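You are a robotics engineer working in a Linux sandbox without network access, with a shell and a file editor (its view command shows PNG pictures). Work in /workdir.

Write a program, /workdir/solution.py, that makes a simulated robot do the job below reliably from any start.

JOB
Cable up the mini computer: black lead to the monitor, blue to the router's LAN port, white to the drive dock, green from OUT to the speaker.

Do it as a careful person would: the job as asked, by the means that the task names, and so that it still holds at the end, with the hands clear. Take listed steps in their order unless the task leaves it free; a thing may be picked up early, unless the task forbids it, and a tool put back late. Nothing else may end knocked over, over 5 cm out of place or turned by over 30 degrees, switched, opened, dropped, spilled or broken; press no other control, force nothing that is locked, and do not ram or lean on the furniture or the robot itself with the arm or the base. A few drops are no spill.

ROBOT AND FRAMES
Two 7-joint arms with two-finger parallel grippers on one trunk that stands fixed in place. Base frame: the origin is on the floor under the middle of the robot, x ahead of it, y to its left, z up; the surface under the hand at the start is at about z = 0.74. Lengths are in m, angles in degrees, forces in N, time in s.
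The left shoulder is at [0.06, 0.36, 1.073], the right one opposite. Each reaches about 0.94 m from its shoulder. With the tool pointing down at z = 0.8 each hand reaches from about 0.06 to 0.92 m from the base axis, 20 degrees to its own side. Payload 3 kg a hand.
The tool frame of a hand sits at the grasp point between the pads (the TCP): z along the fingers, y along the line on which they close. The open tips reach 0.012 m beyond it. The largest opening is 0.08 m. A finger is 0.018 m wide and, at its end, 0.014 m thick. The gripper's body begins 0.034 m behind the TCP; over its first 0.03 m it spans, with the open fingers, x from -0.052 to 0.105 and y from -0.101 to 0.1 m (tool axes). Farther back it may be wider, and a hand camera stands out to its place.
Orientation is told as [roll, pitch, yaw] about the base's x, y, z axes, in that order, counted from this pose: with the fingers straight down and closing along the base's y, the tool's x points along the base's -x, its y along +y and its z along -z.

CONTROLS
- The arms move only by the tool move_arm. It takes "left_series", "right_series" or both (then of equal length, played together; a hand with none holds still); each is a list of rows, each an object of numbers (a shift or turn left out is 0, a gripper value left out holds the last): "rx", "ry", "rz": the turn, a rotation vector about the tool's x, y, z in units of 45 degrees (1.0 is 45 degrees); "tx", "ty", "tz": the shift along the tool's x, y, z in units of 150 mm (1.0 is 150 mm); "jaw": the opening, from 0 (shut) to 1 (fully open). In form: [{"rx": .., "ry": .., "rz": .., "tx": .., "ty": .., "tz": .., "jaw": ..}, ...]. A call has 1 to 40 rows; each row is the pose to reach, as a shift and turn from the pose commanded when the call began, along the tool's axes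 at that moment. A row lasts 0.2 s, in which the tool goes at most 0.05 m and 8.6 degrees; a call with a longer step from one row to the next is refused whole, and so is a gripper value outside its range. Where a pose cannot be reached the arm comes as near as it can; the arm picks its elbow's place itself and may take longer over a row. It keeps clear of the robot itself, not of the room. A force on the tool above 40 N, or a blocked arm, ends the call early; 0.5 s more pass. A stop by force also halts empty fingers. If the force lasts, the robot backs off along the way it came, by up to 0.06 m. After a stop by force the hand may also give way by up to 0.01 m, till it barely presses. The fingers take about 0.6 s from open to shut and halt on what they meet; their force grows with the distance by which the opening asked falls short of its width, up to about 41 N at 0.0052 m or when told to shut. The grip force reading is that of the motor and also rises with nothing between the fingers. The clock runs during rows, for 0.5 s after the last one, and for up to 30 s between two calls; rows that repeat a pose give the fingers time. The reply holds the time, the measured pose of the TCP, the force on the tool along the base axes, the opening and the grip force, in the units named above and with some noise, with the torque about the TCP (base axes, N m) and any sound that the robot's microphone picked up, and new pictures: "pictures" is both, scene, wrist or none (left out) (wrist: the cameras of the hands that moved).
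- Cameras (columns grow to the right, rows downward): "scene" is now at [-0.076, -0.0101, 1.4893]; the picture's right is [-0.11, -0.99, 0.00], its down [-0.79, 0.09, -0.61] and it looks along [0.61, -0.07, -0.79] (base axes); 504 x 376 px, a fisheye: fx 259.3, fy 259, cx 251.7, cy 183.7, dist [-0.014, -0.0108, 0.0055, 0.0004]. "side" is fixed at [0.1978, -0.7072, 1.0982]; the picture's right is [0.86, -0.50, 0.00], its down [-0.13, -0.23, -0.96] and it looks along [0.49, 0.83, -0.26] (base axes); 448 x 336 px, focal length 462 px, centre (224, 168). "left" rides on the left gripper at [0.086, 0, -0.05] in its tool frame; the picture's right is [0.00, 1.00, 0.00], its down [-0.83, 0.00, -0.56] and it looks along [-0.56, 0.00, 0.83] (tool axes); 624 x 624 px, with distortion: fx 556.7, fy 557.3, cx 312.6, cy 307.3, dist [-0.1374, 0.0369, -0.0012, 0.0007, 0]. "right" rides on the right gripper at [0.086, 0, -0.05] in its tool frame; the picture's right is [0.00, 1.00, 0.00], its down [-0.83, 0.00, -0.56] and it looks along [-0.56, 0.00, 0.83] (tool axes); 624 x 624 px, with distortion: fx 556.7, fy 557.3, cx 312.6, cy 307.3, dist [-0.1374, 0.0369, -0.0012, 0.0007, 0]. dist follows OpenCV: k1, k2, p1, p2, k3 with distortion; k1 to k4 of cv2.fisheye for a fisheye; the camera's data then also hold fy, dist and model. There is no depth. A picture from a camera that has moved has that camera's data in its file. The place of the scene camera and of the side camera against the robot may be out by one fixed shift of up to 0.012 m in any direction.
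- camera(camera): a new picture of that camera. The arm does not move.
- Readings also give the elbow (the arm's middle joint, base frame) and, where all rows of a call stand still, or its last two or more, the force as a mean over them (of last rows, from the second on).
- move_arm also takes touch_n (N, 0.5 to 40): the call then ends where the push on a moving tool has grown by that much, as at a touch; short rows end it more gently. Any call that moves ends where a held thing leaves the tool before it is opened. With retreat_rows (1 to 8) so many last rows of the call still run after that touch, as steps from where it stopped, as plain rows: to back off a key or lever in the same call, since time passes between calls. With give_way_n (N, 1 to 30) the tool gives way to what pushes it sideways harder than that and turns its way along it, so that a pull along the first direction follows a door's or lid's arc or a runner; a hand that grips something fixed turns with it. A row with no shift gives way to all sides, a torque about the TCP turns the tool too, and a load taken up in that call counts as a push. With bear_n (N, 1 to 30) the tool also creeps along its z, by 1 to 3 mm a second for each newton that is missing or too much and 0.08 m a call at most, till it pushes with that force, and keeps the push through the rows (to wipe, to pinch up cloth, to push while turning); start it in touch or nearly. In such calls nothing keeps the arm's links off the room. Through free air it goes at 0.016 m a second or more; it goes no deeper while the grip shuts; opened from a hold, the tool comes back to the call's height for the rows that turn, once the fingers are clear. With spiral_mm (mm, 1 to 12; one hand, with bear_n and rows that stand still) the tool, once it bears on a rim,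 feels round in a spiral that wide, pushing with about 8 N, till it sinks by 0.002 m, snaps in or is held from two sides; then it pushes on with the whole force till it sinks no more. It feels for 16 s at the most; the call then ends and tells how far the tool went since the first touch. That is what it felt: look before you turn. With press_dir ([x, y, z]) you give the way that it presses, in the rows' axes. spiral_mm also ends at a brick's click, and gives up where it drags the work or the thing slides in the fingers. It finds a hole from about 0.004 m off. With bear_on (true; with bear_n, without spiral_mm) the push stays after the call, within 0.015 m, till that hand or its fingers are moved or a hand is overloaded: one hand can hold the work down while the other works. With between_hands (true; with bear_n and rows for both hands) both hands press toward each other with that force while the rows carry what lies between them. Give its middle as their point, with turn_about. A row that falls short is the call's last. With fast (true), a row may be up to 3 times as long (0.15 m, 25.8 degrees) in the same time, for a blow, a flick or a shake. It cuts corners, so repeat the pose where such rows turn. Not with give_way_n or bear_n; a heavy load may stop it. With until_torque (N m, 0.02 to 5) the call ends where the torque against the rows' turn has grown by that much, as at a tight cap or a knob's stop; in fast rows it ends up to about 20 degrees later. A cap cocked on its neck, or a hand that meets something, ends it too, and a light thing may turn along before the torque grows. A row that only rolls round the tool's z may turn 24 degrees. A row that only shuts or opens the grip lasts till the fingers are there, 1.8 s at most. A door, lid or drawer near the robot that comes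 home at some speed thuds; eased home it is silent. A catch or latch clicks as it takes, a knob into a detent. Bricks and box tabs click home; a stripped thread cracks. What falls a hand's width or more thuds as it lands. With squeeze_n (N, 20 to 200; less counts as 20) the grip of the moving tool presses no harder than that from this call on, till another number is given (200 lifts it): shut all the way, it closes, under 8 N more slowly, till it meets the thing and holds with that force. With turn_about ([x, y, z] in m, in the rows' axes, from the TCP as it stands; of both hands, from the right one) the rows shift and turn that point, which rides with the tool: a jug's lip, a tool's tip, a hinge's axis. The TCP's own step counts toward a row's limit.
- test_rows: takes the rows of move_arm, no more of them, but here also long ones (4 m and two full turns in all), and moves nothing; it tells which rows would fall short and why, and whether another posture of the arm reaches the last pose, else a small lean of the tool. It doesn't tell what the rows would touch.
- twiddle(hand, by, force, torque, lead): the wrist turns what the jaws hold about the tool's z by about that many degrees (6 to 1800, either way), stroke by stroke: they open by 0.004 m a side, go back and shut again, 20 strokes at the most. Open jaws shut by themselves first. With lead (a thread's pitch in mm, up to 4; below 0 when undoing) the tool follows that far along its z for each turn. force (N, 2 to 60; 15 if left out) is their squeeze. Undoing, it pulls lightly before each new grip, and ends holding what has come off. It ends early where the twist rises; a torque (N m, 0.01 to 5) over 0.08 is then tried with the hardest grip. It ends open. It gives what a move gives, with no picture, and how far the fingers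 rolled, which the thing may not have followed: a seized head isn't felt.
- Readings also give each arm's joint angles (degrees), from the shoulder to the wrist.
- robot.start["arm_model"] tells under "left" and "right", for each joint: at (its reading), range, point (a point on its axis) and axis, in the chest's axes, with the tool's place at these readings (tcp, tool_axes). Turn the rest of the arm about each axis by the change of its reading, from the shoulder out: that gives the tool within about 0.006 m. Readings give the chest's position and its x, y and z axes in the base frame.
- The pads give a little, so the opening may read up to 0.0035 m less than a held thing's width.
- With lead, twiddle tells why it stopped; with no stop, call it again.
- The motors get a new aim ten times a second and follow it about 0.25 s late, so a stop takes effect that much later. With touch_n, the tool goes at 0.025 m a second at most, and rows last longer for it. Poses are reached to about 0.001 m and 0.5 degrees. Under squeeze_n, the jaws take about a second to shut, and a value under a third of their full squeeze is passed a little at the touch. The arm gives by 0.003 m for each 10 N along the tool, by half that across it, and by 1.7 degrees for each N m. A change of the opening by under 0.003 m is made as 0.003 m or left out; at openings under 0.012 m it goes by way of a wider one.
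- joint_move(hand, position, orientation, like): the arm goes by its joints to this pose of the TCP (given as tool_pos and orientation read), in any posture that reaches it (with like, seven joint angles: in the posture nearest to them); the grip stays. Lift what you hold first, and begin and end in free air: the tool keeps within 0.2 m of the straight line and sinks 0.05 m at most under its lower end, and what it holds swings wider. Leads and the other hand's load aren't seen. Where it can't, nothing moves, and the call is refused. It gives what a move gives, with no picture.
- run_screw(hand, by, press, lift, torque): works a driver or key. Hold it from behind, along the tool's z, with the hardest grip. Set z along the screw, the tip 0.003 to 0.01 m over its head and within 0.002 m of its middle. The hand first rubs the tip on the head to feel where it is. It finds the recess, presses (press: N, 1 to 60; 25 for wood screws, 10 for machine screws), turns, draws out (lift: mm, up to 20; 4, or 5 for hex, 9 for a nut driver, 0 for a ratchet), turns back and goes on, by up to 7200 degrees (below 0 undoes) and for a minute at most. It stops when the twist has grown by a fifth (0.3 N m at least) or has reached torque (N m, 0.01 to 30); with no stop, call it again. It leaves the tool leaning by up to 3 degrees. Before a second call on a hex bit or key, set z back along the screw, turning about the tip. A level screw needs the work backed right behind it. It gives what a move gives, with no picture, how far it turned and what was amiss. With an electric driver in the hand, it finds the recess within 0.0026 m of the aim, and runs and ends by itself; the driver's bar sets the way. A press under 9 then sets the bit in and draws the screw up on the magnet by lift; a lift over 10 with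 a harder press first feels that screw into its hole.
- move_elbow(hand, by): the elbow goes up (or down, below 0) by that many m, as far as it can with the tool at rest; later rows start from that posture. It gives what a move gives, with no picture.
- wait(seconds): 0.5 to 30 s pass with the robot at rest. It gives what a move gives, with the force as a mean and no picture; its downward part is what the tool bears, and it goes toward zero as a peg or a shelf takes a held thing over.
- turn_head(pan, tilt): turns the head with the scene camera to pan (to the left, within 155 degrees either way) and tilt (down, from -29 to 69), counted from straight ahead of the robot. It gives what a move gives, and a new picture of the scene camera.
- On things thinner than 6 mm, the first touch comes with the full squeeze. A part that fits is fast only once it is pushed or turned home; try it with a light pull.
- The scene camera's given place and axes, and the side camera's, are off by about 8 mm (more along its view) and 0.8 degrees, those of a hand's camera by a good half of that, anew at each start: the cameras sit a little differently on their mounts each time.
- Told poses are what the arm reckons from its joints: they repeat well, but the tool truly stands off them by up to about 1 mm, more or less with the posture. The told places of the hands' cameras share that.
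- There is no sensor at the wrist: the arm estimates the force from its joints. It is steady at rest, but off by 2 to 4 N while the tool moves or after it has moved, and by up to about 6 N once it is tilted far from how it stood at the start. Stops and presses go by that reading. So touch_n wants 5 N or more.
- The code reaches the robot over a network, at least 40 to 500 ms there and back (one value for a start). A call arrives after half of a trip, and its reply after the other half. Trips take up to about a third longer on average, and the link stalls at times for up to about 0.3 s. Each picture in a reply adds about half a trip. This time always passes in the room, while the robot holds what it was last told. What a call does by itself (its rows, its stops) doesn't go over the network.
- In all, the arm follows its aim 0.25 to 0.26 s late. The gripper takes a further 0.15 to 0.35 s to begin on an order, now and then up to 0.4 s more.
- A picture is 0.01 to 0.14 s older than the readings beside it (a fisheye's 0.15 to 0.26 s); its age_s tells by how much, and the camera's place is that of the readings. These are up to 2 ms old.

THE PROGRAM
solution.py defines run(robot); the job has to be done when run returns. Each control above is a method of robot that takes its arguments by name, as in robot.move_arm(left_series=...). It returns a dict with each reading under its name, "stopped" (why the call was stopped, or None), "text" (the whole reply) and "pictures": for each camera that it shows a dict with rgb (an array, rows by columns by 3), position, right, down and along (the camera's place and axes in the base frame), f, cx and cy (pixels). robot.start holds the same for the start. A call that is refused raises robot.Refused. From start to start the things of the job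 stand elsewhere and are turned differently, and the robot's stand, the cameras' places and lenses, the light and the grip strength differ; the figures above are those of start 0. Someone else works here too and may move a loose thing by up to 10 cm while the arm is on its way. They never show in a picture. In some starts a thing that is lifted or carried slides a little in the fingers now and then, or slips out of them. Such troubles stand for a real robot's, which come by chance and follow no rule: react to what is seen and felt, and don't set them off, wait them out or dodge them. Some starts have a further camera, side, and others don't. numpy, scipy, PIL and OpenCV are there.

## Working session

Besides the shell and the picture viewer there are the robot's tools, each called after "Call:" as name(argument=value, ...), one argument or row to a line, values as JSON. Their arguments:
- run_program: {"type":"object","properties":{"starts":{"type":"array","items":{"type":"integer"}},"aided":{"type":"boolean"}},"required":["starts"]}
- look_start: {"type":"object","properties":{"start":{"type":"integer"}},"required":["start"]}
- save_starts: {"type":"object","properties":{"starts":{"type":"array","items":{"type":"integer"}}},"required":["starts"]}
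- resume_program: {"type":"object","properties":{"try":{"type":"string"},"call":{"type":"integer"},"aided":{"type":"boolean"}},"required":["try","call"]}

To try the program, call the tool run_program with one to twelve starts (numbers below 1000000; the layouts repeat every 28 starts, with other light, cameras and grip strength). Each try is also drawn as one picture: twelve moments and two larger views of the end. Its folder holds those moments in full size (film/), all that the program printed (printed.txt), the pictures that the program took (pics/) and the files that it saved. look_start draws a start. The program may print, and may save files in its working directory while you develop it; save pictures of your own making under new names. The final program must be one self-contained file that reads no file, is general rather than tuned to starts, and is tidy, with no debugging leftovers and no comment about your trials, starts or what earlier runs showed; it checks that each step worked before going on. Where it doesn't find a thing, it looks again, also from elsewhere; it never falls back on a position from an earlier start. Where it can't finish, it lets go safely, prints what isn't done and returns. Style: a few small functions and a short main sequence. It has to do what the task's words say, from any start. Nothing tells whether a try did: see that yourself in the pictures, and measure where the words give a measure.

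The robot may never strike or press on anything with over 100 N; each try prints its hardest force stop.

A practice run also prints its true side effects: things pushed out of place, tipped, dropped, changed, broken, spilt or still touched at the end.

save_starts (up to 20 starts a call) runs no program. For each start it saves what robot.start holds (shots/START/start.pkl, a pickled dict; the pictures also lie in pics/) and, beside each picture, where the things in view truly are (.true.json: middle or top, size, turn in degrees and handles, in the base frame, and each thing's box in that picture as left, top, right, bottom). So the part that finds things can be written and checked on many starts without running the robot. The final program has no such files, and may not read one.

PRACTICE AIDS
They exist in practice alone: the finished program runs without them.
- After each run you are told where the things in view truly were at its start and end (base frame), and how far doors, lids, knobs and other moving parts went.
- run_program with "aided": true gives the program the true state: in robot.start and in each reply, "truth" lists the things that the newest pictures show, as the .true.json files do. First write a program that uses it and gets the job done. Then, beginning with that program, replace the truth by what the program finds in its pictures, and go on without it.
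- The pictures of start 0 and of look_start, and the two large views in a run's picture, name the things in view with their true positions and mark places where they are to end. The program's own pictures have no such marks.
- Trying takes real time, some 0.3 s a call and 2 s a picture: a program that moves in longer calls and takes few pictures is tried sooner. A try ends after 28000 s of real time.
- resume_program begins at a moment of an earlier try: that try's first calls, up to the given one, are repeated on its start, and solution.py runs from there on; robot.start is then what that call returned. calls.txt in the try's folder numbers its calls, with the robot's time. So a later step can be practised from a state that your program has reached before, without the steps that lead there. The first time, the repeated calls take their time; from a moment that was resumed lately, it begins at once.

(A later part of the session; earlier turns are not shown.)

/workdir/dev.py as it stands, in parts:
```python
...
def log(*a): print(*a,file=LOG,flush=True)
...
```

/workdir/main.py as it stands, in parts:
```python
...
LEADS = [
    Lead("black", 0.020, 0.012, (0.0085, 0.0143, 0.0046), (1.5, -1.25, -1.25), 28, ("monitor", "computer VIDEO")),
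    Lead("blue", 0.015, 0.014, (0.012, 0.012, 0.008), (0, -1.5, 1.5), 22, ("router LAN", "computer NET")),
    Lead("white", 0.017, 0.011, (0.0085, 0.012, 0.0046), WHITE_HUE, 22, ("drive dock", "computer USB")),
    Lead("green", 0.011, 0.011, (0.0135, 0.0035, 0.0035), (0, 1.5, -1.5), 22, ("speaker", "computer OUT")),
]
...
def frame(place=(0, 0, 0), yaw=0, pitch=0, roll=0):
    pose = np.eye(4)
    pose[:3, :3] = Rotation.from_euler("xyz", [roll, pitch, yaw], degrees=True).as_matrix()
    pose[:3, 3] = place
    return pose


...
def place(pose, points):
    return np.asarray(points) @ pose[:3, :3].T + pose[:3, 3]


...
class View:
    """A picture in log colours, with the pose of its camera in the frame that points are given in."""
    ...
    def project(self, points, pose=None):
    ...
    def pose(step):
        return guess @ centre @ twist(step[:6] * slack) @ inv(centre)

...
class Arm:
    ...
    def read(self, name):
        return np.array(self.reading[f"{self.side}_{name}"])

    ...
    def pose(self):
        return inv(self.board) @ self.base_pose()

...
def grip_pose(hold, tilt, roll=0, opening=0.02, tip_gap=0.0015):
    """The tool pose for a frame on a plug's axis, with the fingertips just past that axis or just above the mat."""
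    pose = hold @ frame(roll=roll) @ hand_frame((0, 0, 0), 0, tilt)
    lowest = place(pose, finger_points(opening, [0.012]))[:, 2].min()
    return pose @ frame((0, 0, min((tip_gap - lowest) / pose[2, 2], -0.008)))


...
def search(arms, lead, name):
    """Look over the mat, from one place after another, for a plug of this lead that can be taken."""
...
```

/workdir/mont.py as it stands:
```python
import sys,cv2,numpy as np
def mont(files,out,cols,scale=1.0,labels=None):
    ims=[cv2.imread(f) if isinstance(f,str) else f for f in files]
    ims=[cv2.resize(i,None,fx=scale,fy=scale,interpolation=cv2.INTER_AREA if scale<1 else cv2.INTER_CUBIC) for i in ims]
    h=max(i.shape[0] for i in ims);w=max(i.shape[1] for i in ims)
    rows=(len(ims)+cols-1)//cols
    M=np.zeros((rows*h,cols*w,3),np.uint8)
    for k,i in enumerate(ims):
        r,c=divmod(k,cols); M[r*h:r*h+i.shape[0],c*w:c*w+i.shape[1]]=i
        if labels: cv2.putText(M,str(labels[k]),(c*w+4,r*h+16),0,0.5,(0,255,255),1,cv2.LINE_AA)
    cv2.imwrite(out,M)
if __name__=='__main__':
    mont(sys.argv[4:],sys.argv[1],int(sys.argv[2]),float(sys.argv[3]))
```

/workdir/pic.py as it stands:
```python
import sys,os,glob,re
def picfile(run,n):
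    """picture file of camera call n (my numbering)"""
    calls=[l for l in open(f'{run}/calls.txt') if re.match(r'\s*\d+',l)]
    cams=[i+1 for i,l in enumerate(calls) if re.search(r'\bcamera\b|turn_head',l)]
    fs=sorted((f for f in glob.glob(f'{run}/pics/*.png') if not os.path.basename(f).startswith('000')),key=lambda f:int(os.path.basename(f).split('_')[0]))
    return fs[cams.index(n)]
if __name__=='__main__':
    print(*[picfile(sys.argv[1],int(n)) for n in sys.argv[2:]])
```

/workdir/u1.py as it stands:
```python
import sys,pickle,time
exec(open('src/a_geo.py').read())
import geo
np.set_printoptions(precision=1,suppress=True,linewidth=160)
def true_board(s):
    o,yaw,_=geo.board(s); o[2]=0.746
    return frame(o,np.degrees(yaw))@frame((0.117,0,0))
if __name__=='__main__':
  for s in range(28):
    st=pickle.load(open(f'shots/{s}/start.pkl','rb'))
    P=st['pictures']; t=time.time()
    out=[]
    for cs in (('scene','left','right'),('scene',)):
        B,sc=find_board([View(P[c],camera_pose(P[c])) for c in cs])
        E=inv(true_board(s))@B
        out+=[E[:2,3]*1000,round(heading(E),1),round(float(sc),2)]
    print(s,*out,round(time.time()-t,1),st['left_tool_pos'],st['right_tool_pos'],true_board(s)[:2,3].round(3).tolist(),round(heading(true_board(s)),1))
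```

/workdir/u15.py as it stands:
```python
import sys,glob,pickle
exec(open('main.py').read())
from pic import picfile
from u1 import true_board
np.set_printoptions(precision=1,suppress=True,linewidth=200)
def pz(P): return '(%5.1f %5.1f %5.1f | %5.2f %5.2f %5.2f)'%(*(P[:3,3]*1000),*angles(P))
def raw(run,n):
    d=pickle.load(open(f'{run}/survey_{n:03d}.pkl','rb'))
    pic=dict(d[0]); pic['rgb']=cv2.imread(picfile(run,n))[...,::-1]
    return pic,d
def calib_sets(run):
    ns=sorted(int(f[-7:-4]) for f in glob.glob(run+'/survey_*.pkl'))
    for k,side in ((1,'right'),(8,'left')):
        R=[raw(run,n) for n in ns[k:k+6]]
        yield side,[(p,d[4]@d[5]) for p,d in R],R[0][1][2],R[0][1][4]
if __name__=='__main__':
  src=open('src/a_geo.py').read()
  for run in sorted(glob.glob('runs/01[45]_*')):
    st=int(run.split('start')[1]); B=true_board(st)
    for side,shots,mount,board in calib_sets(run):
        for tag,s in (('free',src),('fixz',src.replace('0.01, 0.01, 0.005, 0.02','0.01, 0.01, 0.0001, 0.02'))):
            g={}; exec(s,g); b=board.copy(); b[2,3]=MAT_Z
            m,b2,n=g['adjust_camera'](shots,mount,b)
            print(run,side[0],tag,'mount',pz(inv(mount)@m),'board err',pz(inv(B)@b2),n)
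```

```bash
cd /workdir && grep -n "is_fast\|push_again\|!!\|see_socket\|> connect\|see_seated" runs/015_start2/log.txt | cut -c1-150 | awk -F: '$1>440' | head -90; grep -c "heard: snap" runs/01[45]*/log.txt; grep -h heard runs/01[2-5]*/log.txt | sed 's/.*\[.heard/heard/; s/ j .*//' | sort | uniq -c
```

```text
449:  = see_socket ('computer USB', '(1.0 -0.2 0.4 | 0.0 0.0 0.0)')
460:  = is_fast (True, '(-1.1 -0.5 -0.9 | 0.1 -0.1 -0.0)')
466:  = see_seated (-1.3 -0.2 0.6 | -0.1 -0.4 -0.1)
467:> connect green speaker
487:  = see_socket ('speaker', '(-0.0 0.1 0.3 | 0.0 0.0 0.0)')
498:  = is_fast (True, '(2.1 -0.6 -0.3 | 0.0 0.0 -0.2)')
503:  = see_seated (1.6 0.3 0.8 | -0.4 -0.4 0.8)
504:> connect green computer OUT
542:  = see_socket ('computer OUT', '(1.7 0.1 0.7 | 0.0 0.0 0.0)')
553:  = is_fast (True, '(-1.4 -0.6 -0.1 | 0.1 0.4 0.4)')
558:  = see_seated (0.9 -0.0 0.5 | 0.5 -0.0 0.4)
559:> connect black monitor
562:  = see_seated (1.7 -0.4 0.2 | -0.2 -0.3 2.2)
563:> connect black computer VIDEO
576:!! take #451 the fingers came down on something
594:!! take #463 the fingers came down on something
611:!! take #474 the fingers came down on something
628:!! take #485 the fingers came down on something
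645:!! take #496 the fingers came down on something
662:!! take #507 the fingers came down on something
679:!! take #518 the fingers came down on something
696:!! take #529 the fingers came down on something
701:> connect blue router LAN
708:  = see_seated False
727:  = see_socket ('router LAN', '(2.0 -0.1 0.7 | 0.0 0.0 0.0)')
736:  = is_fast (False, '(-12.9 0.1 -0.0 | 0.5 0.5 -0.2)')
738:  = is_fast (False, '(-7.1 -0.6 5.6 | 0.1 0.8 0.6)')
748:  = is_fast (False, '(-13.9 -0.2 -0.5 | -0.0 0.3 0.0)')
750:  = is_fast (False, '(-7.0 -0.4 5.3 | 0.3 0.9 0.5)')
759:!! insert #577 the left arm did not get there (stopped in row 2 (left hand): the force on the tool passed its limit at 42 N (the readings are from
773:  = see_seated False
793:  = see_socket ('router LAN', '(-5.9 -1.8 -0.1 | 0.0 0.0 0.0)')
802:  = is_fast (False, '(-6.4 -0.2 -0.4 | 0.1 0.5 0.1)')
806:  = is_fast (True, '(-4.4 -0.4 0.1 | 0.5 2.2 0.2)')
811:  = see_seated (-8.8 -2.3 -0.3 | 0.0 0.1 0.4)
812:> push_again blue router LAN
819:  = is_fast (False, '(-8.2 -2.8 -0.2 | 0.4 0.3 0.3)')
821:  = is_fast (False, '(-8.1 -3.4 0.3 | 0.8 2.5 1.6)')
826:  = see_seated (-7.4 -3.3 -0.3 | 0.3 0.2 0.6)
827:> push_again blue router LAN
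834:  = is_fast (False, '(-8.1 -2.9 -0.2 | 0.0 0.2 0.9)')
836:  = is_fast (False, '(-7.7 -1.8 -0.1 | 0.5 -0.1 -0.0)')
841:  = see_seated (-7.6 -1.8 -0.2 | -0.0 0.2 0.8)
842:> push_again blue router LAN
849:  = is_fast (False, '(-7.8 -2.1 0.2 | 0.4 0.6 0.8)')
851:  = is_fast (False, '(-8.4 -2.1 0.9 | 0.3 1.9 0.1)')
856:  = see_seated (-8.3 -2.0 -0.0 | 0.1 0.2 0.6)
857:> push_again blue router LAN
864:  = is_fast (False, '(-8.1 -2.4 -0.0 | 0.2 0.2 0.7)')
866:  = is_fast (False, '(-7.9 -3.3 0.1 | -0.3 0.5 2.4)')
871:  = see_seated (-7.5 -2.8 -0.4 | -0.2 0.2 1.7)
872:> push_again blue router LAN
879:  = is_fast (False, '(-8.2 -2.9 -0.4 | 0.1 0.5 1.6)')
881:  = is_fast (False, '(-7.4 -1.5 -0.8 | 0.3 0.3 0.4)')
886:  = see_seated (-7.3 -1.6 0.3 | -0.2 0.1 1.2)
887:> push_again blue router LAN
894:  = is_fast (False, '(-7.5 -2.0 0.6 | -0.1 0.6 1.4)')
896:  = is_fast (False, '(-7.5 -2.8 0.6 | -0.6 0.5 2.5)')
899:> connect blue computer NET
902:  = see_seated (-5.6 -2.6 -0.1 | 0.3 0.0 -0.6)
903:> push_again blue computer NET
910:  = is_fast (False, '(-5.2 -2.5 -0.5 | 0.5 0.4 -0.4)')
912:  = is_fast (False, '(-5.2 -2.4 -0.4 | 0.1 2.2 -0.3)')
917:  = see_seated (-4.7 -2.5 0.0 | 0.0 0.0 0.0)
918:> push_again blue computer NET
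925:  = is_fast (False, '(-4.0 -2.7 -0.5 | -0.0 0.3 0.1)')
929:  = is_fast (True, '(-4.3 -3.0 -0.4 | -0.1 -0.2 1.3)')
934:  = see_seated (-5.2 -2.9 0.6 | -0.1 -0.0 1.4)
935:> push_again blue computer NET
942:  = is_fast (False, '(-4.4 -2.7 1.0 | -0.2 -0.3 1.4)')
944:  = is_fast (False, '(-4.5 -2.0 1.3 | 0.7 1.1 0.4)')
949:  = see_seated (-4.2 -2.0 0.1 | -0.2 0.0 0.7)
950:> push_again blue computer NET
959:  = is_fast (True, '(-4.6 -2.2 -0.1 | 0.2 0.1 0.8)')
964:  = see_seated (-4.9 -2.1 0.1 | -0.0 -0.0 0.6)
965:> push_again blue computer NET
972:  = is_fast (False, '(-4.6 -2.2 -0.1 | 0.1 0.5 0.7)')
974:  = is_fast (False, '(-4.9 -2.2 -0.1 | -0.0 1.9 0.2)')
979:  = see_seated (-4.8 -2.0 0.7 | -0.0 -0.1 0.4)
980:> push_again blue computer NET
987:  = is_fast (False, '(-4.8 -2.7 0.9 | 0.0 0.2 0.7)')
989:  = is_fast (False, '(-4.7 -1.9 0.8 | 0.3 2.0 0.3)')
994:  = see_seated (-4.7 -1.8 0.4 | -0.0 0.0 0.6)
995:> push_again blue computer NET
1002:  = is_fast (False, '(-4.4 -2.3 0.4 | 0.1 0.4 0.4)')
1006:  = is_fast (True, '(-4.1 -2.7 0.4 | -0.2 -0.3 1.5)')
1011:  = see_seated (-3.9 -2.7 0.4 | -0.1 0.0 1.5)
1012:> push_again blue computer NET
1019:  = is_fast (False, '(-4.4 -2.4 0.2 | 0.3 0.3 1.6)')
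1021:  = is_fast (False, '(-4.5 -1.7 0.5 | 0.1 1.2 0.7)')
runs/014_start1/log.txt:8
runs/014_start7/log.txt:7
runs/015_start18/log.txt:7
runs/015_start2/log.txt:8
runs/015_start4/log.txt:8
runs/015_start7/log.txt:8
      1    #299 t=613 l 3 (-17.0 31.9 44.4 | 0.8 -10.1 -0.4) F [-4.1 -1.   2. ] gap 14.0  stopped in row 3 (left hand): it sank and bears again, or is held from two sides; the commanded pose is now the measured one ['the left tool went since the first touch: [0.0051, 0.0001, 0.0013]', 'heard: snap']
      1    #53 t=86 l 3 (-18.7 310.8 46.3 | 4.7 -13.5 -1.1) F [-3.7 -1.  -2.1] gap 19.4  stopped in row 3 (left hand): it sank and bears again, or is held from two sides; the commanded pose is now the measured one ['the left tool went since the first touch: [0.0091, -0.0042, 0.0021]', 'heard: snap']
      1    #612 t=1191 l 3 (-28.2 137.1 44.4 | 0.6 -10.1 0.2) F [-1.5  1.3  1.7] gap 14.0  stopped in row 3 (left hand): it sank and bears again, or is held from two sides; the commanded pose is now the measured one ['the left tool went since the first touch: [0.0024, -0.0003, 0.001]', 'heard: snap']
      1    #67 t=112 l 3 (-18.2 312.0 40.6 | 0.0 -23.6 0.0) F [-3.5  0.2  1. ] gap 19.2  stopped in row 3 (left hand): it sank and bears again, or is held from two sides; the commanded pose is now the measured one ['the left tool went since the first touch: [0.0091, -0.0018, -0.0017]', 'heard: snap']
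      1 heard: pop']
     56 heard: snap']
      3 heard: thud']
```

```bash
cd /workdir && sed -n 727,811p runs/015_start2/log.txt | cut -c1-260
```

```text
  = see_socket ('router LAN', '(2.0 -0.1 0.7 | 0.0 0.0 0.0)')
   #554 t=1086 l 4 (-103.7 139.8 51.2 | 0.1 -14.9 0.0) F [ 1.6 -0.2  0.2] gap 14.2    j [ 17  -4 118  16]
   #555 t=1088 l 6 (-118.6 139.9 49.3 | -0.2 14.7 -0.1) F [-0.2 -0.9 -0.4] gap 14.2    j [10  2 98  9]
  fit hand #556 change (-1.8 0.0 6.2 | 0.2 -8.8 -0.1) score 0.63 (first 0.58 of 17)
  = see_in_hand (17.3 0.0 -6.3 | 0.2 6.2 -0.1)
   #557 t=1090 l 7 (-42.3 139.5 38.3 | -0.3 -6.2 0.0) F [-0.1  0.8 -1.5] gap 14.2    j [12  0 97 11]
   #558 t=1091 l 2 (-35.5 140.3 39.1 | -0.3 -6.2 0.0) F [ 1.1  0.6 -0.3] gap 14.2    j [12  0 95 11]
   #559 t=1092 l 2 (-30.7 139.4 39.0 | 0.3 -6.1 -0.1) F [-0.5 -0.6 -1. ] gap 14.2    j [12 -1 94 12]
   #560 t=1094 l 20 (-28.8 139.9 39.2 | 0.3 -5.7 -0.2) F [-0.9 -0.9 -1.1] gap 14.2 22 TOUCH  j [12 -1 93 11]
  = is_fast (False, '(-12.9 0.1 -0.0 | 0.5 0.5 -0.2)')
   #561 t=1099 l 3 (-22.9 139.0 44.9 | -0.1 -5.4 0.7) F [-1.5 -1.1 -0.5] gap 14.2  stopped in row 3 (left hand): it sank and bears again, or is held from two sides; the commanded pose is now the measured one ['the left tool went since the first touch: [0.0059,
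  = is_fast (False, '(-7.1 -0.6 5.6 | 0.1 0.8 0.6)')
   #562 t=1100 l 7 (-24.1 139.4 44.7 | -0.2 -5.7 0.7) F [ 3.6 -0.8 -2.1] gap 14.2 15 TOUCH  j [12 -1 92 12]
   #563 t=1102 l 5 (-101.9 139.4 47.8 | -0.2 -5.6 0.3) F [ 0.1 -1.3 -0.1] gap 14.2    j [ 13  -1 112  13]
   #564 t=1104 l 6 (-118.2 139.7 45.6 | -0.4 23.9 -0.4) F [-1.3 -2.8  0. ] gap 14.2    j [10  3 88  8]
  fit hand #565 change (-0.5 0.0 0.6 | -0.1 -3.8 -0.1) score 0.63 (first 0.63 of 17)
  = see_in_hand (16.8 0.0 -5.6 | 0.1 2.4 -0.2)
   #566 t=1106 l 8 (-42.4 140.2 39.0 | 0.2 -2.4 0.2) F [-0.9 -1.9  0.1] gap 14.2    j [12  0 94 11]
   #567 t=1107 l 2 (-33.9 139.2 40.5 | -0.2 -2.5 0.1) F [-0.4 -0.8  0. ] gap 14.2    j [11  0 92 11]
   #568 t=1108 l 2 (-30.2 140.4 39.4 | -0.2 -2.5 0.1) F [-0.5 -1.6 -0.2] gap 14.2    j [11  0 90 11]
   #569 t=1110 l 20 (-28.9 139.5 39.2 | -0.1 -2.1 0.2) F [-4.4 -1.4  1.6] gap 14.2 22 TOUCH  j [11  0 90 11]
  = is_fast (False, '(-13.9 -0.2 -0.5 | -0.0 0.3 0.0)')
   #570 t=1119 l 3 (-22.0 139.2 45.1 | 0.2 -1.5 0.7) F [-3.5 -0.5  1.5] gap 14.2  stopped in row 3 (left hand): it sank and bears again, or is held from two sides; the commanded pose is now the measured one ['the left tool went since the first touch: [0.0066, 
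  = is_fast (False, '(-7.0 -0.4 5.3 | 0.3 0.9 0.5)')
   #571 t=1120 l 7 (-23.9 139.5 45.0 | 0.1 -2.0 0.7) F [ 2.2 -0.2  1. ] gap 14.2 15 TOUCH  j [12  0 88 11]
   #572 t=1122 l 5 (-100.5 139.2 48.6 | -0.1 -1.9 0.4) F [-0.7 -0.8 -0.3] gap 14.2    j [ 12   0 109  12]
   #573 t=1123 l 6 (-117.6 139.2 45.8 | 0.1 27.5 -0.1) F [ 0.3 -1.5  0.5] gap 14.2    j [ 9  3 83  9]
  fit hand #574 change (1.2 0.0 -1.6 | -0.2 0.2 0.2) score 0.62 (first 0.59 of 17)
  = see_in_hand (18.0 0.1 -7.2 | -0.1 2.7 -0.0)
   #575 t=1126 l 9 (-43.7 140.4 40.3 | 0.1 -2.6 -0.1) F [-0.4 -0.5 -0.8] gap 14.2    j [12  0 94 11]
   #576 t=1127 l 2 (-42.0 139.6 40.7 | 0.0 -2.2 0.6) F [-23.1   1.4   5.4] gap 14.2    j [12  0 93 11]
   #577 t=1128 l 2 (-37.5 140.4 38.3 | 0.1 -1.6 0.7) F [ 1.7 -0.8  0.2] gap 14.2  stopped in row 2 (left hand): the force on the tool passed its limit at 42 N (the readings are from after the stop); the commanded pose is now the measured one  j [12  0 92 11]
!! insert #577 the left arm did not get there (stopped in row 2 (left hand): the force on the tool passed its limit at 42 N (the readings are from after the stop); the commanded pose is now the measured one)
> recover left
   #578 t=1132 l 10 (-124.7 141.1 38.5 | 0.1 -1.7 0.7) F [ 0.5 -0.4  0.3] gap 14.2 15   j [ 13   0 114  13]
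   #579 t=1134 l 5 (-124.4 140.4 18.1 | 0.5 -13.7 0.5) F [ 2.2 -0.3  3.5] gap 14.2 7 TOUCH  j [ 18  -5 120  17]
   #580 t=1135 l 3 (-124.8 140.6 17.7 | 0.5 -13.6 0.5) F [ 1.5 -0.3  1.1] gap 18.4    j [ 18  -5 120  17]
   #581 t=1137 l 5 (-145.1 140.8 69.2 | 0.5 -13.6 0.5) F [ 0.3 -1.5 -0.4] gap 18.4    j [ 19  -6 127  18]
   #582 t=1140 l 13 (-302.6 253.5 355.1 | -0.1 -0.1 1.5) F [-0.4 -2.4 -0.4] gap 18.4    j [ 11  -8 139   6]
> recover right
   #583 t=1143 l 12 (-40.6 136.9 195.3 | -0.4 9.9 -0.2) F [-0.6 -0.5 -1.5] gap 30.2    j [14 -3 79  8]
   #585 t=1146 l 9 (-63.0 118.3 189.7 | 0.3 0.2 25.0) F [-0.7 -0.6  0.6] gap 30.2    j [20 -7 96 35]
   #587 t=1149 l 13 (-63.4 158.9 189.5 | 0.2 -0.1 -25.2) F [-0.  -2.   0.1] gap 30.2    j [ 10   0  99 -16]
  fit seat #584 change (-9.5 -0.1 0.1 | -0.0 -0.0 0.0) score 0.05 (first 0.03 of 6)
  fit seat #586 change (-10.4 0.0 -0.0 | -0.1 -0.0 0.1) score 0.07 (first 0.05 of 6)
  fit seat #588 change (-10.5 -0.5 -0.1 | -0.0 0.0 0.0) score 0.06 (first 0.06 of 6)
  = see_seated False
   #589 t=1152 l 8 (-203.7 138.7 263.0 | 0.0 5.0 -0.1) F [ 0.9 -2.7  0.5] gap 30.2    j [ 15  -1 122  12]
  survey #590 blue(-119.4 141.7 7.0|0 0 12) blue(5.8 18.2 7.1|-0 0 -177)
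  = choose_grasp left firm cost 0.0 (-124.6 140.5 15.4 | 0.0 -15.0 12.4) open 23.0 strain 0.71
  = choose_grasp None
  = choose_grasp None
   #591 t=1159 l 16 (-117.5 127.6 113.3 | 0.0 0.0 87.4) F [ 1.  -0.7  0.1] gap 30.2    j [ 26 -12 112  94]
   #593 t=1162 l 14 (-140.2 134.6 102.9 | -0.1 -8.2 12.4) F [0.5 0.9 0. ] gap 30.2    j [ 15  -1 123  31]
  survey #594 blue(-119.2 141.8 6.9|0 0 12) black(-60.2 106.1 5.3|-4 -0 -65)
  = choose_grasp left firm cost 0.0 (-124.4 140.7 15.4 | 0.1 -15.0 12.2) open 23.0 strain 0.71
> take left blue
   #595 t=1166 l 5 (-124.1 141.0 60.9 | -0.1 -14.9 11.9) F [-0.3  0.2  0.2] gap 23.2    j [ 19  -6 122  36]
   #596 t=1167 l 3 (-124.6 140.8 32.9 | 0.4 -14.9 12.2) F [-0.1 -1.7 -0.2] gap 23.2    j [ 20  -8 121  38]
   #597 t=1169 l 6 (-124.6 140.0 16.1 | -0.1 -14.9 12.4) F [ 1.2 -0.7  0.3] gap 23.2 7   j [ 20  -7 120  38]
   #598 t=1170 l 3 (-124.7 140.0 16.1 | -0.1 -14.9 12.4) F [ 0.5 -0.9  0. ] gap 14.2    j [ 20  -7 120  38]
   #599 t=1172 l 4 (-124.3 140.6 44.9 | -0.1 -14.9 12.4) F [ 0.4 -1.4 -0.2] gap 14.2    j [ 20  -7 122  37]
> insert left router LAN
   #600 t=1173 l 4 (-105.9 139.7 56.5 | 0.2 -14.9 -0.1) F [ 1.6 -0.7 -0.4] gap 14.2    j [ 12   0 119  23]
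   #601 t=1174 l 3 (-84.6 169.9 78.2 | -0.4 -28.3 0.0) F [ 1.9 -0.2 -0.2] gap 14.2    j [ 17 -10 122  26]
   #603 t=1176 l 4 (-84.8 110.4 77.9 | -0.0 -28.1 -0.1) F [1.8 0.2 0.1] gap 14.2    j [ 27 -14 120  31]
  = see_socket ('router LAN', '(-5.9 -1.8 -0.1 | 0.0 0.0 0.0)')
   #605 t=1177 l 4 (-111.3 138.1 50.6 | 0.1 -14.5 -0.1) F [ 0.9 -1.6 -1.4] gap 14.0    j [ 13  -1 120  22]
   #606 t=1179 l 6 (-118.3 137.9 50.3 | 0.1 14.8 -0.1) F [ 1.3 -1.4  0.1] gap 14.0    j [ 6  8 98 13]
  fit hand #607 change (-0.8 0.1 -0.1 | -0.1 -2.7 -0.1) score 0.66 (first 0.65 of 17)
  = see_in_hand (16.6 0.1 -13.4 | -0.1 12.3 -0.1)
   #608 t=1182 l 8 (-52.0 138.5 43.0 | 0.2 -12.3 0.0) F [ 0.8 -0.7  0.5] gap 14.0    j [  9   3 104  20]
   #609 t=1183 l 2 (-43.6 138.5 43.7 | -0.3 -12.4 0.5) F [ 2.4  0.3 -1. ] gap 14.0    j [  8   3 102  19]
   #610 t=1184 l 2 (-40.2 137.7 43.1 | 0.2 -12.3 -0.1) F [ 1.4  0.3 -0.3] gap 14.0    j [  9   3 101  19]
   #611 t=1186 l 20 (-31.2 137.8 43.2 | 0.2 -11.8 0.1) F [ 4.4  0.2 -0.5] gap 14.0 22 TOUCH  j [ 8  3 99 19]
  = is_fast (False, '(-6.4 -0.2 -0.4 | 0.1 0.5 0.1)')
   #612 t=1191 l 3 (-28.2 137.1 44.4 | 0.6 -10.1 0.2) F [-1.5  1.3  1.7] gap 14.0  stopped in row 3 (left hand): it sank and bears again, or is held from two sides; the commanded pose is now the measured one ['the left tool went since the first touch: [0.0024,
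   #613 t=1193 l 3 (-29.0 137.5 44.2 | 0.6 -10.1 0.2) F [ 6.2  0.7 -1.6] gap 14.0 15   j [ 8  4 97 18]
   #614 t=1194 l 2 (-29.0 137.5 44.2 | 0.6 -10.1 0.1) F [1.6 0.3 1.1] gap 14.0    j [ 8  4 97 18]
  = is_fast (True, '(-4.4 -0.4 0.1 | 0.5 2.2 0.2)')
   #615 t=1195 l 3 (-29.1 137.4 43.3 | 0.6 -10.1 0.1) F [ 2.2  0.1 -0.6] gap 18.2    j [ 8  4 97 18]
   #616 t=1197 l 5 (-47.6 137.2 95.3 | 0.6 -10.2 0.2) F [ 0.8 -2.1 -0.3] gap 18.2    j [  8   4 103  18]
   #617 t=1199 l 8 (-40.6 137.9 194.8 | 0.1 10.3 -0.1) F [ 0.1  0.5 -0.6] gap 30.1    j [ 6  8 78 12]
  fit seat #618 change (-8.8 -2.3 -0.3 | 0.0 0.1 0.4) score 0.99 (first 0.47 of 6)
  = see_seated (-8.8 -2.3 -0.3 | 0.0 0.1 0.4)
```

```bash
cd /workdir && grep -E "snap|is_fast|> insert|see_seated|2[28] TOUCH|2[28]   j" runs/015_start18/log.txt | cut -c1-170 | head -60; ls runs/015_start18; cat runs/015_start18/printed.txt | head
```

```text
> insert left monitor
   #53 t=96 l 18 (-18.9 311.9 45.8 | 1.0 -17.2 -0.3) F [-4.3  0.3  1.8] gap 19.2 28 TOUCH ['heard: snap'] j [ -6  -1  88 -13]
  = is_fast (True, '(3.7 -0.3 -0.2 | 0.2 0.4 -0.3)')
  = see_seated (2.4 0.0 0.3 | -0.2 -0.4 0.1)
> insert left computer VIDEO
   #96 t=181 l 18 (-18.8 65.1 47.1 | 3.5 -14.3 -0.6) F [-4.1  0.5  0.8] gap 18.9 28 TOUCH ['heard: snap'] j [ 21 -10  83  12]
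  = is_fast (True, '(1.4 -0.5 0.3 | 0.1 -0.5 0.1)')
  = see_seated (1.2 -0.0 -0.8 | 0.1 0.6 -0.2)
> insert left router LAN
   #125 t=235 l 20 (-20.6 139.5 42.3 | 0.3 -11.8 -0.1) F [ 3.8  2.  -0.8] gap 14.0 22 TOUCH  j [ 21 -16  85  -6]
  = is_fast (True, '(-4.0 -0.7 0.1 | 0.0 0.1 0.1)')
  = see_seated (-2.1 -0.2 -0.1 | 0.1 0.0 0.1)
> insert left computer NET
   #154 t=290 l 20 (-19.0 31.7 42.2 | -0.1 -15.3 0.1) F [-1.3  1.4 -1.1] gap 14.0 22 TOUCH ['heard: snap'] j [ 35 -25  81  -2]
  = is_fast (True, '(-1.7 -0.8 0.9 | 0.1 0.0 -0.0)')
  = see_seated (0.5 0.5 0.2 | -0.1 0.1 0.1)
> insert right drive dock
   #185 t=352 r 18 (-19.7 -164.5 44.4 | -1.3 -14.2 -0.3) F [-2.2  0.5  0.2] gap 16.1 22 TOUCH ['heard: snap'] j [27 -3 64 34]
  = is_fast (True, '(-0.6 -0.1 -0.0 | 0.4 -0.1 -0.3)')
  = see_seated (-0.1 0.7 0.3 | -0.5 -0.2 -0.3)
> insert left computer USB
   #215 t=410 l 17 (-20.0 -2.6 43.7 | 1.4 -14.8 -1.0) F [-4.3  0.2  2.5] gap 16.1 22 TOUCH ['heard: snap'] j [18 -1 79 22]
  = is_fast (True, '(-0.9 -0.8 0.6 | -0.2 -0.2 -0.3)')
  = see_seated (0.6 -0.1 0.0 | -0.1 0.4 0.2)
> insert right speaker
   #245 t=472 r 21 (-28.6 -294.5 47.8 | -1.5 -28.4 1.1) F [-1.2 -1.9 -0.2] gap 9.8 22 TOUCH ['heard: snap'] j [ 38 -22  95   9]
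  = is_fast (True, '(0.3 0.3 0.6 | 0.1 -0.1 0.2)')
  = see_seated (0.6 0.2 0.3 | -0.2 -0.2 -0.2)
> insert left computer OUT
   #289 t=558 l 21 (-19.0 -36.8 44.1 | 3.4 -14.0 -0.8) F [-4.3  1.   0.1] gap 10.1 22 TOUCH ['heard: snap'] j [19  2 72 29]
  = is_fast (True, '(0.4 -0.2 0.6 | 0.0 0.1 -0.2)')
  = see_seated (0.3 -0.1 -0.1 | -0.5 0.1 -0.1)
  = see_seated (2.5 0.1 0.2 | -0.1 -0.3 0.9)
  = see_seated (1.4 -0.1 -0.4 | -0.1 0.4 -1.2)
  = see_seated (-2.4 -0.1 -0.3 | 0.1 0.1 0.1)
  = see_seated (0.7 -0.3 0.3 | 0.2 0.0 -0.8)
  = see_seated (-0.9 0.4 0.6 | 0.7 -0.3 0.3)
  = see_seated (0.4 0.2 0.0 | -0.3 0.3 0.8)
  = see_seated (1.3 0.8 0.5 | -0.2 -0.2 -0.4)
  = see_seated (0.5 -0.4 -0.0 | -0.2 0.2 -0.2)
calls.txt
film
film.png
hand_049.jpg
hand_092.jpg
hand_121.jpg
hand_150.jpg
hand_181.jpg
hand_211.jpg
hand_241.jpg
hand_285.jpg
log.txt
pics
printed.txt
seat_059.jpg
seat_102.jpg
seat_131.jpg
seat_160.jpg
seat_191.jpg
seat_221.jpg
seat_251.jpg
seat_295.jpg
seat_297.jpg
seat_299.jpg
seat_301.jpg
seat_303.jpg
seat_305.jpg
seat_307.jpg
seat_310.jpg
seat_313.jpg
solution.py
survey_003.pkl
survey_005.pkl
survey_007.pkl
survey_009.pkl
survey_011.pkl
survey_013.pkl
survey_015.pkl
survey_018.pkl
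survey_020.pkl
survey_022.pkl
survey_024.pkl
survey_026.pkl
survey_028.pkl
survey_030.pkl
survey_032.pkl
survey_034.pkl
survey_036.pkl
survey_044.pkl
survey_046.pkl
survey_049.pkl
survey_059.pkl
survey_061.pkl
survey_063.pkl
survey_065.pkl
survey_075.pkl
survey_077.pkl
survey_079.pkl
survey_087.pkl
survey_089.pkl
survey_092.pkl
survey_102.pkl
survey_104.pkl
survey_106.pkl
survey_108.pkl
survey_116.pkl
survey_118.pkl
survey_121.pkl
survey_131.pkl
survey_133.pkl
survey_135.pkl
survey_137.pkl
survey_145.pkl
survey_147.pkl
survey_150.pkl
survey_160.pkl
survey_163.pkl
survey_166.pkl
survey_168.pkl
survey_176.pkl
survey_178.pkl
survey_181.pkl
survey_191.pkl
survey_193.pkl
survey_196.pkl
survey_198.pkl
survey_206.pkl
survey_208.pkl
survey_211.pkl
survey_221.pkl
survey_223.pkl
survey_226.pkl
survey_228.pkl
survey_236.pkl
survey_238.pkl
survey_241.pkl
survey_251.pkl
survey_253.pkl
survey_256.pkl
survey_258.pkl
survey_268.pkl
survey_270.pkl
survey_272.pkl
survey_280.pkl
survey_282.pkl
survey_285.pkl
survey_295.pkl
survey_297.pkl
survey_299.pkl
survey_301.pkl
survey_303.pkl
survey_305.pkl
survey_307.pkl
survey_310.pkl
survey_313.pkl
All four leads are plugged in at both ends.
```

```bash
cd /workdir && python3 mont.py v/a.png 4 1 runs/015_start18/seat_299.jpg runs/015_start18/seat_301.jpg runs/015_start4/seat_288.jpg runs/015_start4/seat_290.jpg; sed -n '/insert left router LAN/,/see_seated/p' runs/015_start18/log.txt | cut -c1-200; sed -n 120,132p runs/015_start18/calls.txt | cut -c1-250
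```

```text
> insert left router LAN
   #114 t=218 l 18 (-105.2 139.9 56.9 | 0.1 -15.1 0.2) F [ 1.4 -0.1 -1.1] gap 14.0    j [ 23 -15 111  -9]
   #115 t=220 l 3 (-85.0 170.1 78.1 | -0.3 -27.7 -0.1) F [ 0.2 -0.6 -1.4] gap 14.0    j [ 14  -6 114 -18]
   #117 t=222 l 4 (-85.3 110.2 77.7 | 0.1 -28.2 0.1) F [1.  1.9 0.2] gap 14.0    j [ 25 -12 112 -10]
  = see_socket ('router LAN', '(0.5 -0.3 0.3 | 0.0 0.0 0.0)')
   #119 t=224 l 4 (-104.7 139.6 51.2 | -0.0 -14.9 0.1) F [ 1.9 -0.2 -0.9] gap 14.0    j [ 24 -15 110 -10]
   #120 t=226 l 6 (-118.5 139.2 50.1 | 0.1 15.1 -0.0) F [ 1.4 -0.4 -1.3] gap 14.0    j [ 22 -19  87  -4]
  fit hand #121 change (-1.1 -0.7 1.9 | -0.3 -3.1 0.1) score 0.89 (first 0.89 of 1)
  = see_in_hand (16.8 -0.7 -11.4 | -0.2 11.9 0.1)
   #122 t=230 l 8 (-45.5 140.0 42.2 | 0.3 -12.1 -0.1) F [ 1.   1.4 -0.9] gap 14.0    j [ 22 -16  92  -8]
   #123 t=231 l 2 (-37.5 141.6 42.2 | 0.1 -11.6 -0.1) F [ 0.8 -0.2 -1.1] gap 14.0    j [ 21 -16  90  -8]
   #124 t=232 l 2 (-33.0 140.5 42.1 | 0.3 -12.1 -0.1) F [ 0.9 -0.2 -1.7] gap 14.0    j [ 21 -16  89  -7]
   #125 t=235 l 20 (-20.6 139.5 42.3 | 0.3 -11.8 -0.1) F [ 3.8  2.  -0.8] gap 14.0 22 TOUCH  j [ 21 -16  85  -6]
   #126 t=237 l 3 (-22.4 139.7 42.2 | 0.3 -11.9 -0.1) F [ 9.5  1.8 -1.6] gap 14.0 15   j [ 21 -16  86  -7]
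   #127 t=238 l 2 (-22.3 139.7 42.2 | 0.3 -11.8 -0.1) F [2.5 2.  0.2] gap 14.0    j [ 21 -16  85  -6]
  = is_fast (True, '(-4.0 -0.7 0.1 | 0.0 0.1 0.1)')
   #128 t=240 l 3 (-22.7 139.7 41.9 | 0.5 -12.2 -0.1) F [1.4 2.3 0.1] gap 18.2    j [ 21 -16  86  -6]
   #129 t=241 l 5 (-42.7 139.6 93.3 | 0.5 -12.3 -0.1) F [ 1.  -0.2 -0.5] gap 18.2    j [ 23 -18  94  -6]
   #130 t=244 l 9 (-48.4 146.6 196.4 | -0.1 10.2 -0.3) F [ 0.3  0.4 -1.2] gap 30.1    j [ 18 -19  67  -3]
  fit seat #131 change (-2.1 -0.2 -0.1 | 0.1 0.0 0.1) score 1.00 (first 1.00 of 6)
  = see_seated (-2.1 -0.2 -0.1 | 0.1 0.0 0.1)
120 226.5 s move_arm
121 226.9 s camera
122 229.5 s move_arm
123 230.8 s move_arm
124 232.0 s move_arm
125 235.2 s move_arm
126 236.7 s move_arm
127 237.9 s move_arm
128 239.5 s move_arm
129 241.3 s move_arm
130 244.1 s move_arm
131 244.4 s camera
132 247.1 s move_arm
```

View /workdir/v/a.png

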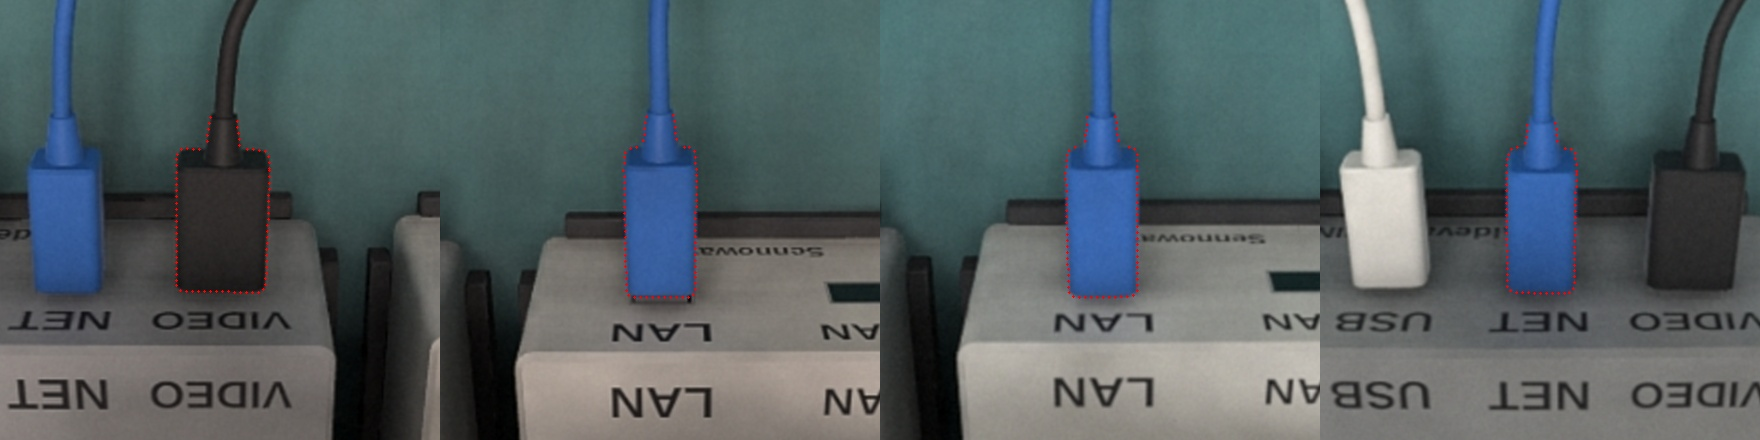

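```bash
cd /workdir && cp -r src old/src_015 && cat > u17.py <<'EOF'
import sys,glob,pickle,re
exec(open('main.py').read())
from u15 import raw
for run in sorted(glob.glob('runs/01[45]_*')):
    L=open(run+'/log.txt').read()
    m=re.search(r'> insert left router LAN.*?fit hand #(\d+) (.*?)\n',L,re.S)
    p,d=raw(run,int(m.group(1))); mount=d[2]
    out=[]
    for lead in LEADS[:3]:
      for tilt in (15,22):
        plug=frame((0,0,lead.height/2)); pose=grip_pose(plug@frame((-0.018,0,0)),tilt)
        q=place(inv(pose@mount)@plug,(0,0,lead.height/2)); v=View(p,pose@mount)
        out.append('%s%d %.3f/%d'%(lead.name,tilt,q[1]/q[2],v.project(place(plug,(0,0,lead.height/2)))[1]))
    print(run,'lim %.3f'%((624-p['cy'])/p['fy']),*out,m.group(2)[-32:])
EOF
python3 u17.py
```

```text
runs/014_start1 lim 0.568 black15 0.523/588 black22 0.492/572 blue15 0.544/598 blue22 0.512/582 white15 0.513/583 white22 0.482/567 .1) score 0.82 (first 0.82 of 1)
runs/014_start7 lim 0.568 black15 0.460/556 black22 0.432/541 blue15 0.479/565 blue22 0.451/551 white15 0.451/551 white22 0.423/537 .2) score 0.88 (first 0.88 of 1)
runs/015_start18 lim 0.568 black15 0.510/581 black22 0.477/564 blue15 0.532/592 blue22 0.499/575 white15 0.499/576 white22 0.467/559 .1) score 0.89 (first 0.89 of 1)
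runs/015_start2 lim 0.568 black15 0.577/614 black22 0.544/598 blue15 0.599/625 blue22 0.566/609 white15 0.566/609 white22 0.534/593 2) score 0.67 (first 0.63 of 17)
runs/015_start4 lim 0.568 black15 0.535/593 black22 0.503/577 blue15 0.556/604 blue22 0.524/588 white15 0.524/588 white22 0.493/572 .2) score 0.81 (first 0.81 of 1)
runs/015_start7 lim 0.568 black15 0.452/552 black22 0.425/538 blue15 0.471/561 blue22 0.443/547 white15 0.443/547 white22 0.416/533 .1) score 0.90 (first 0.90 of 1)
```

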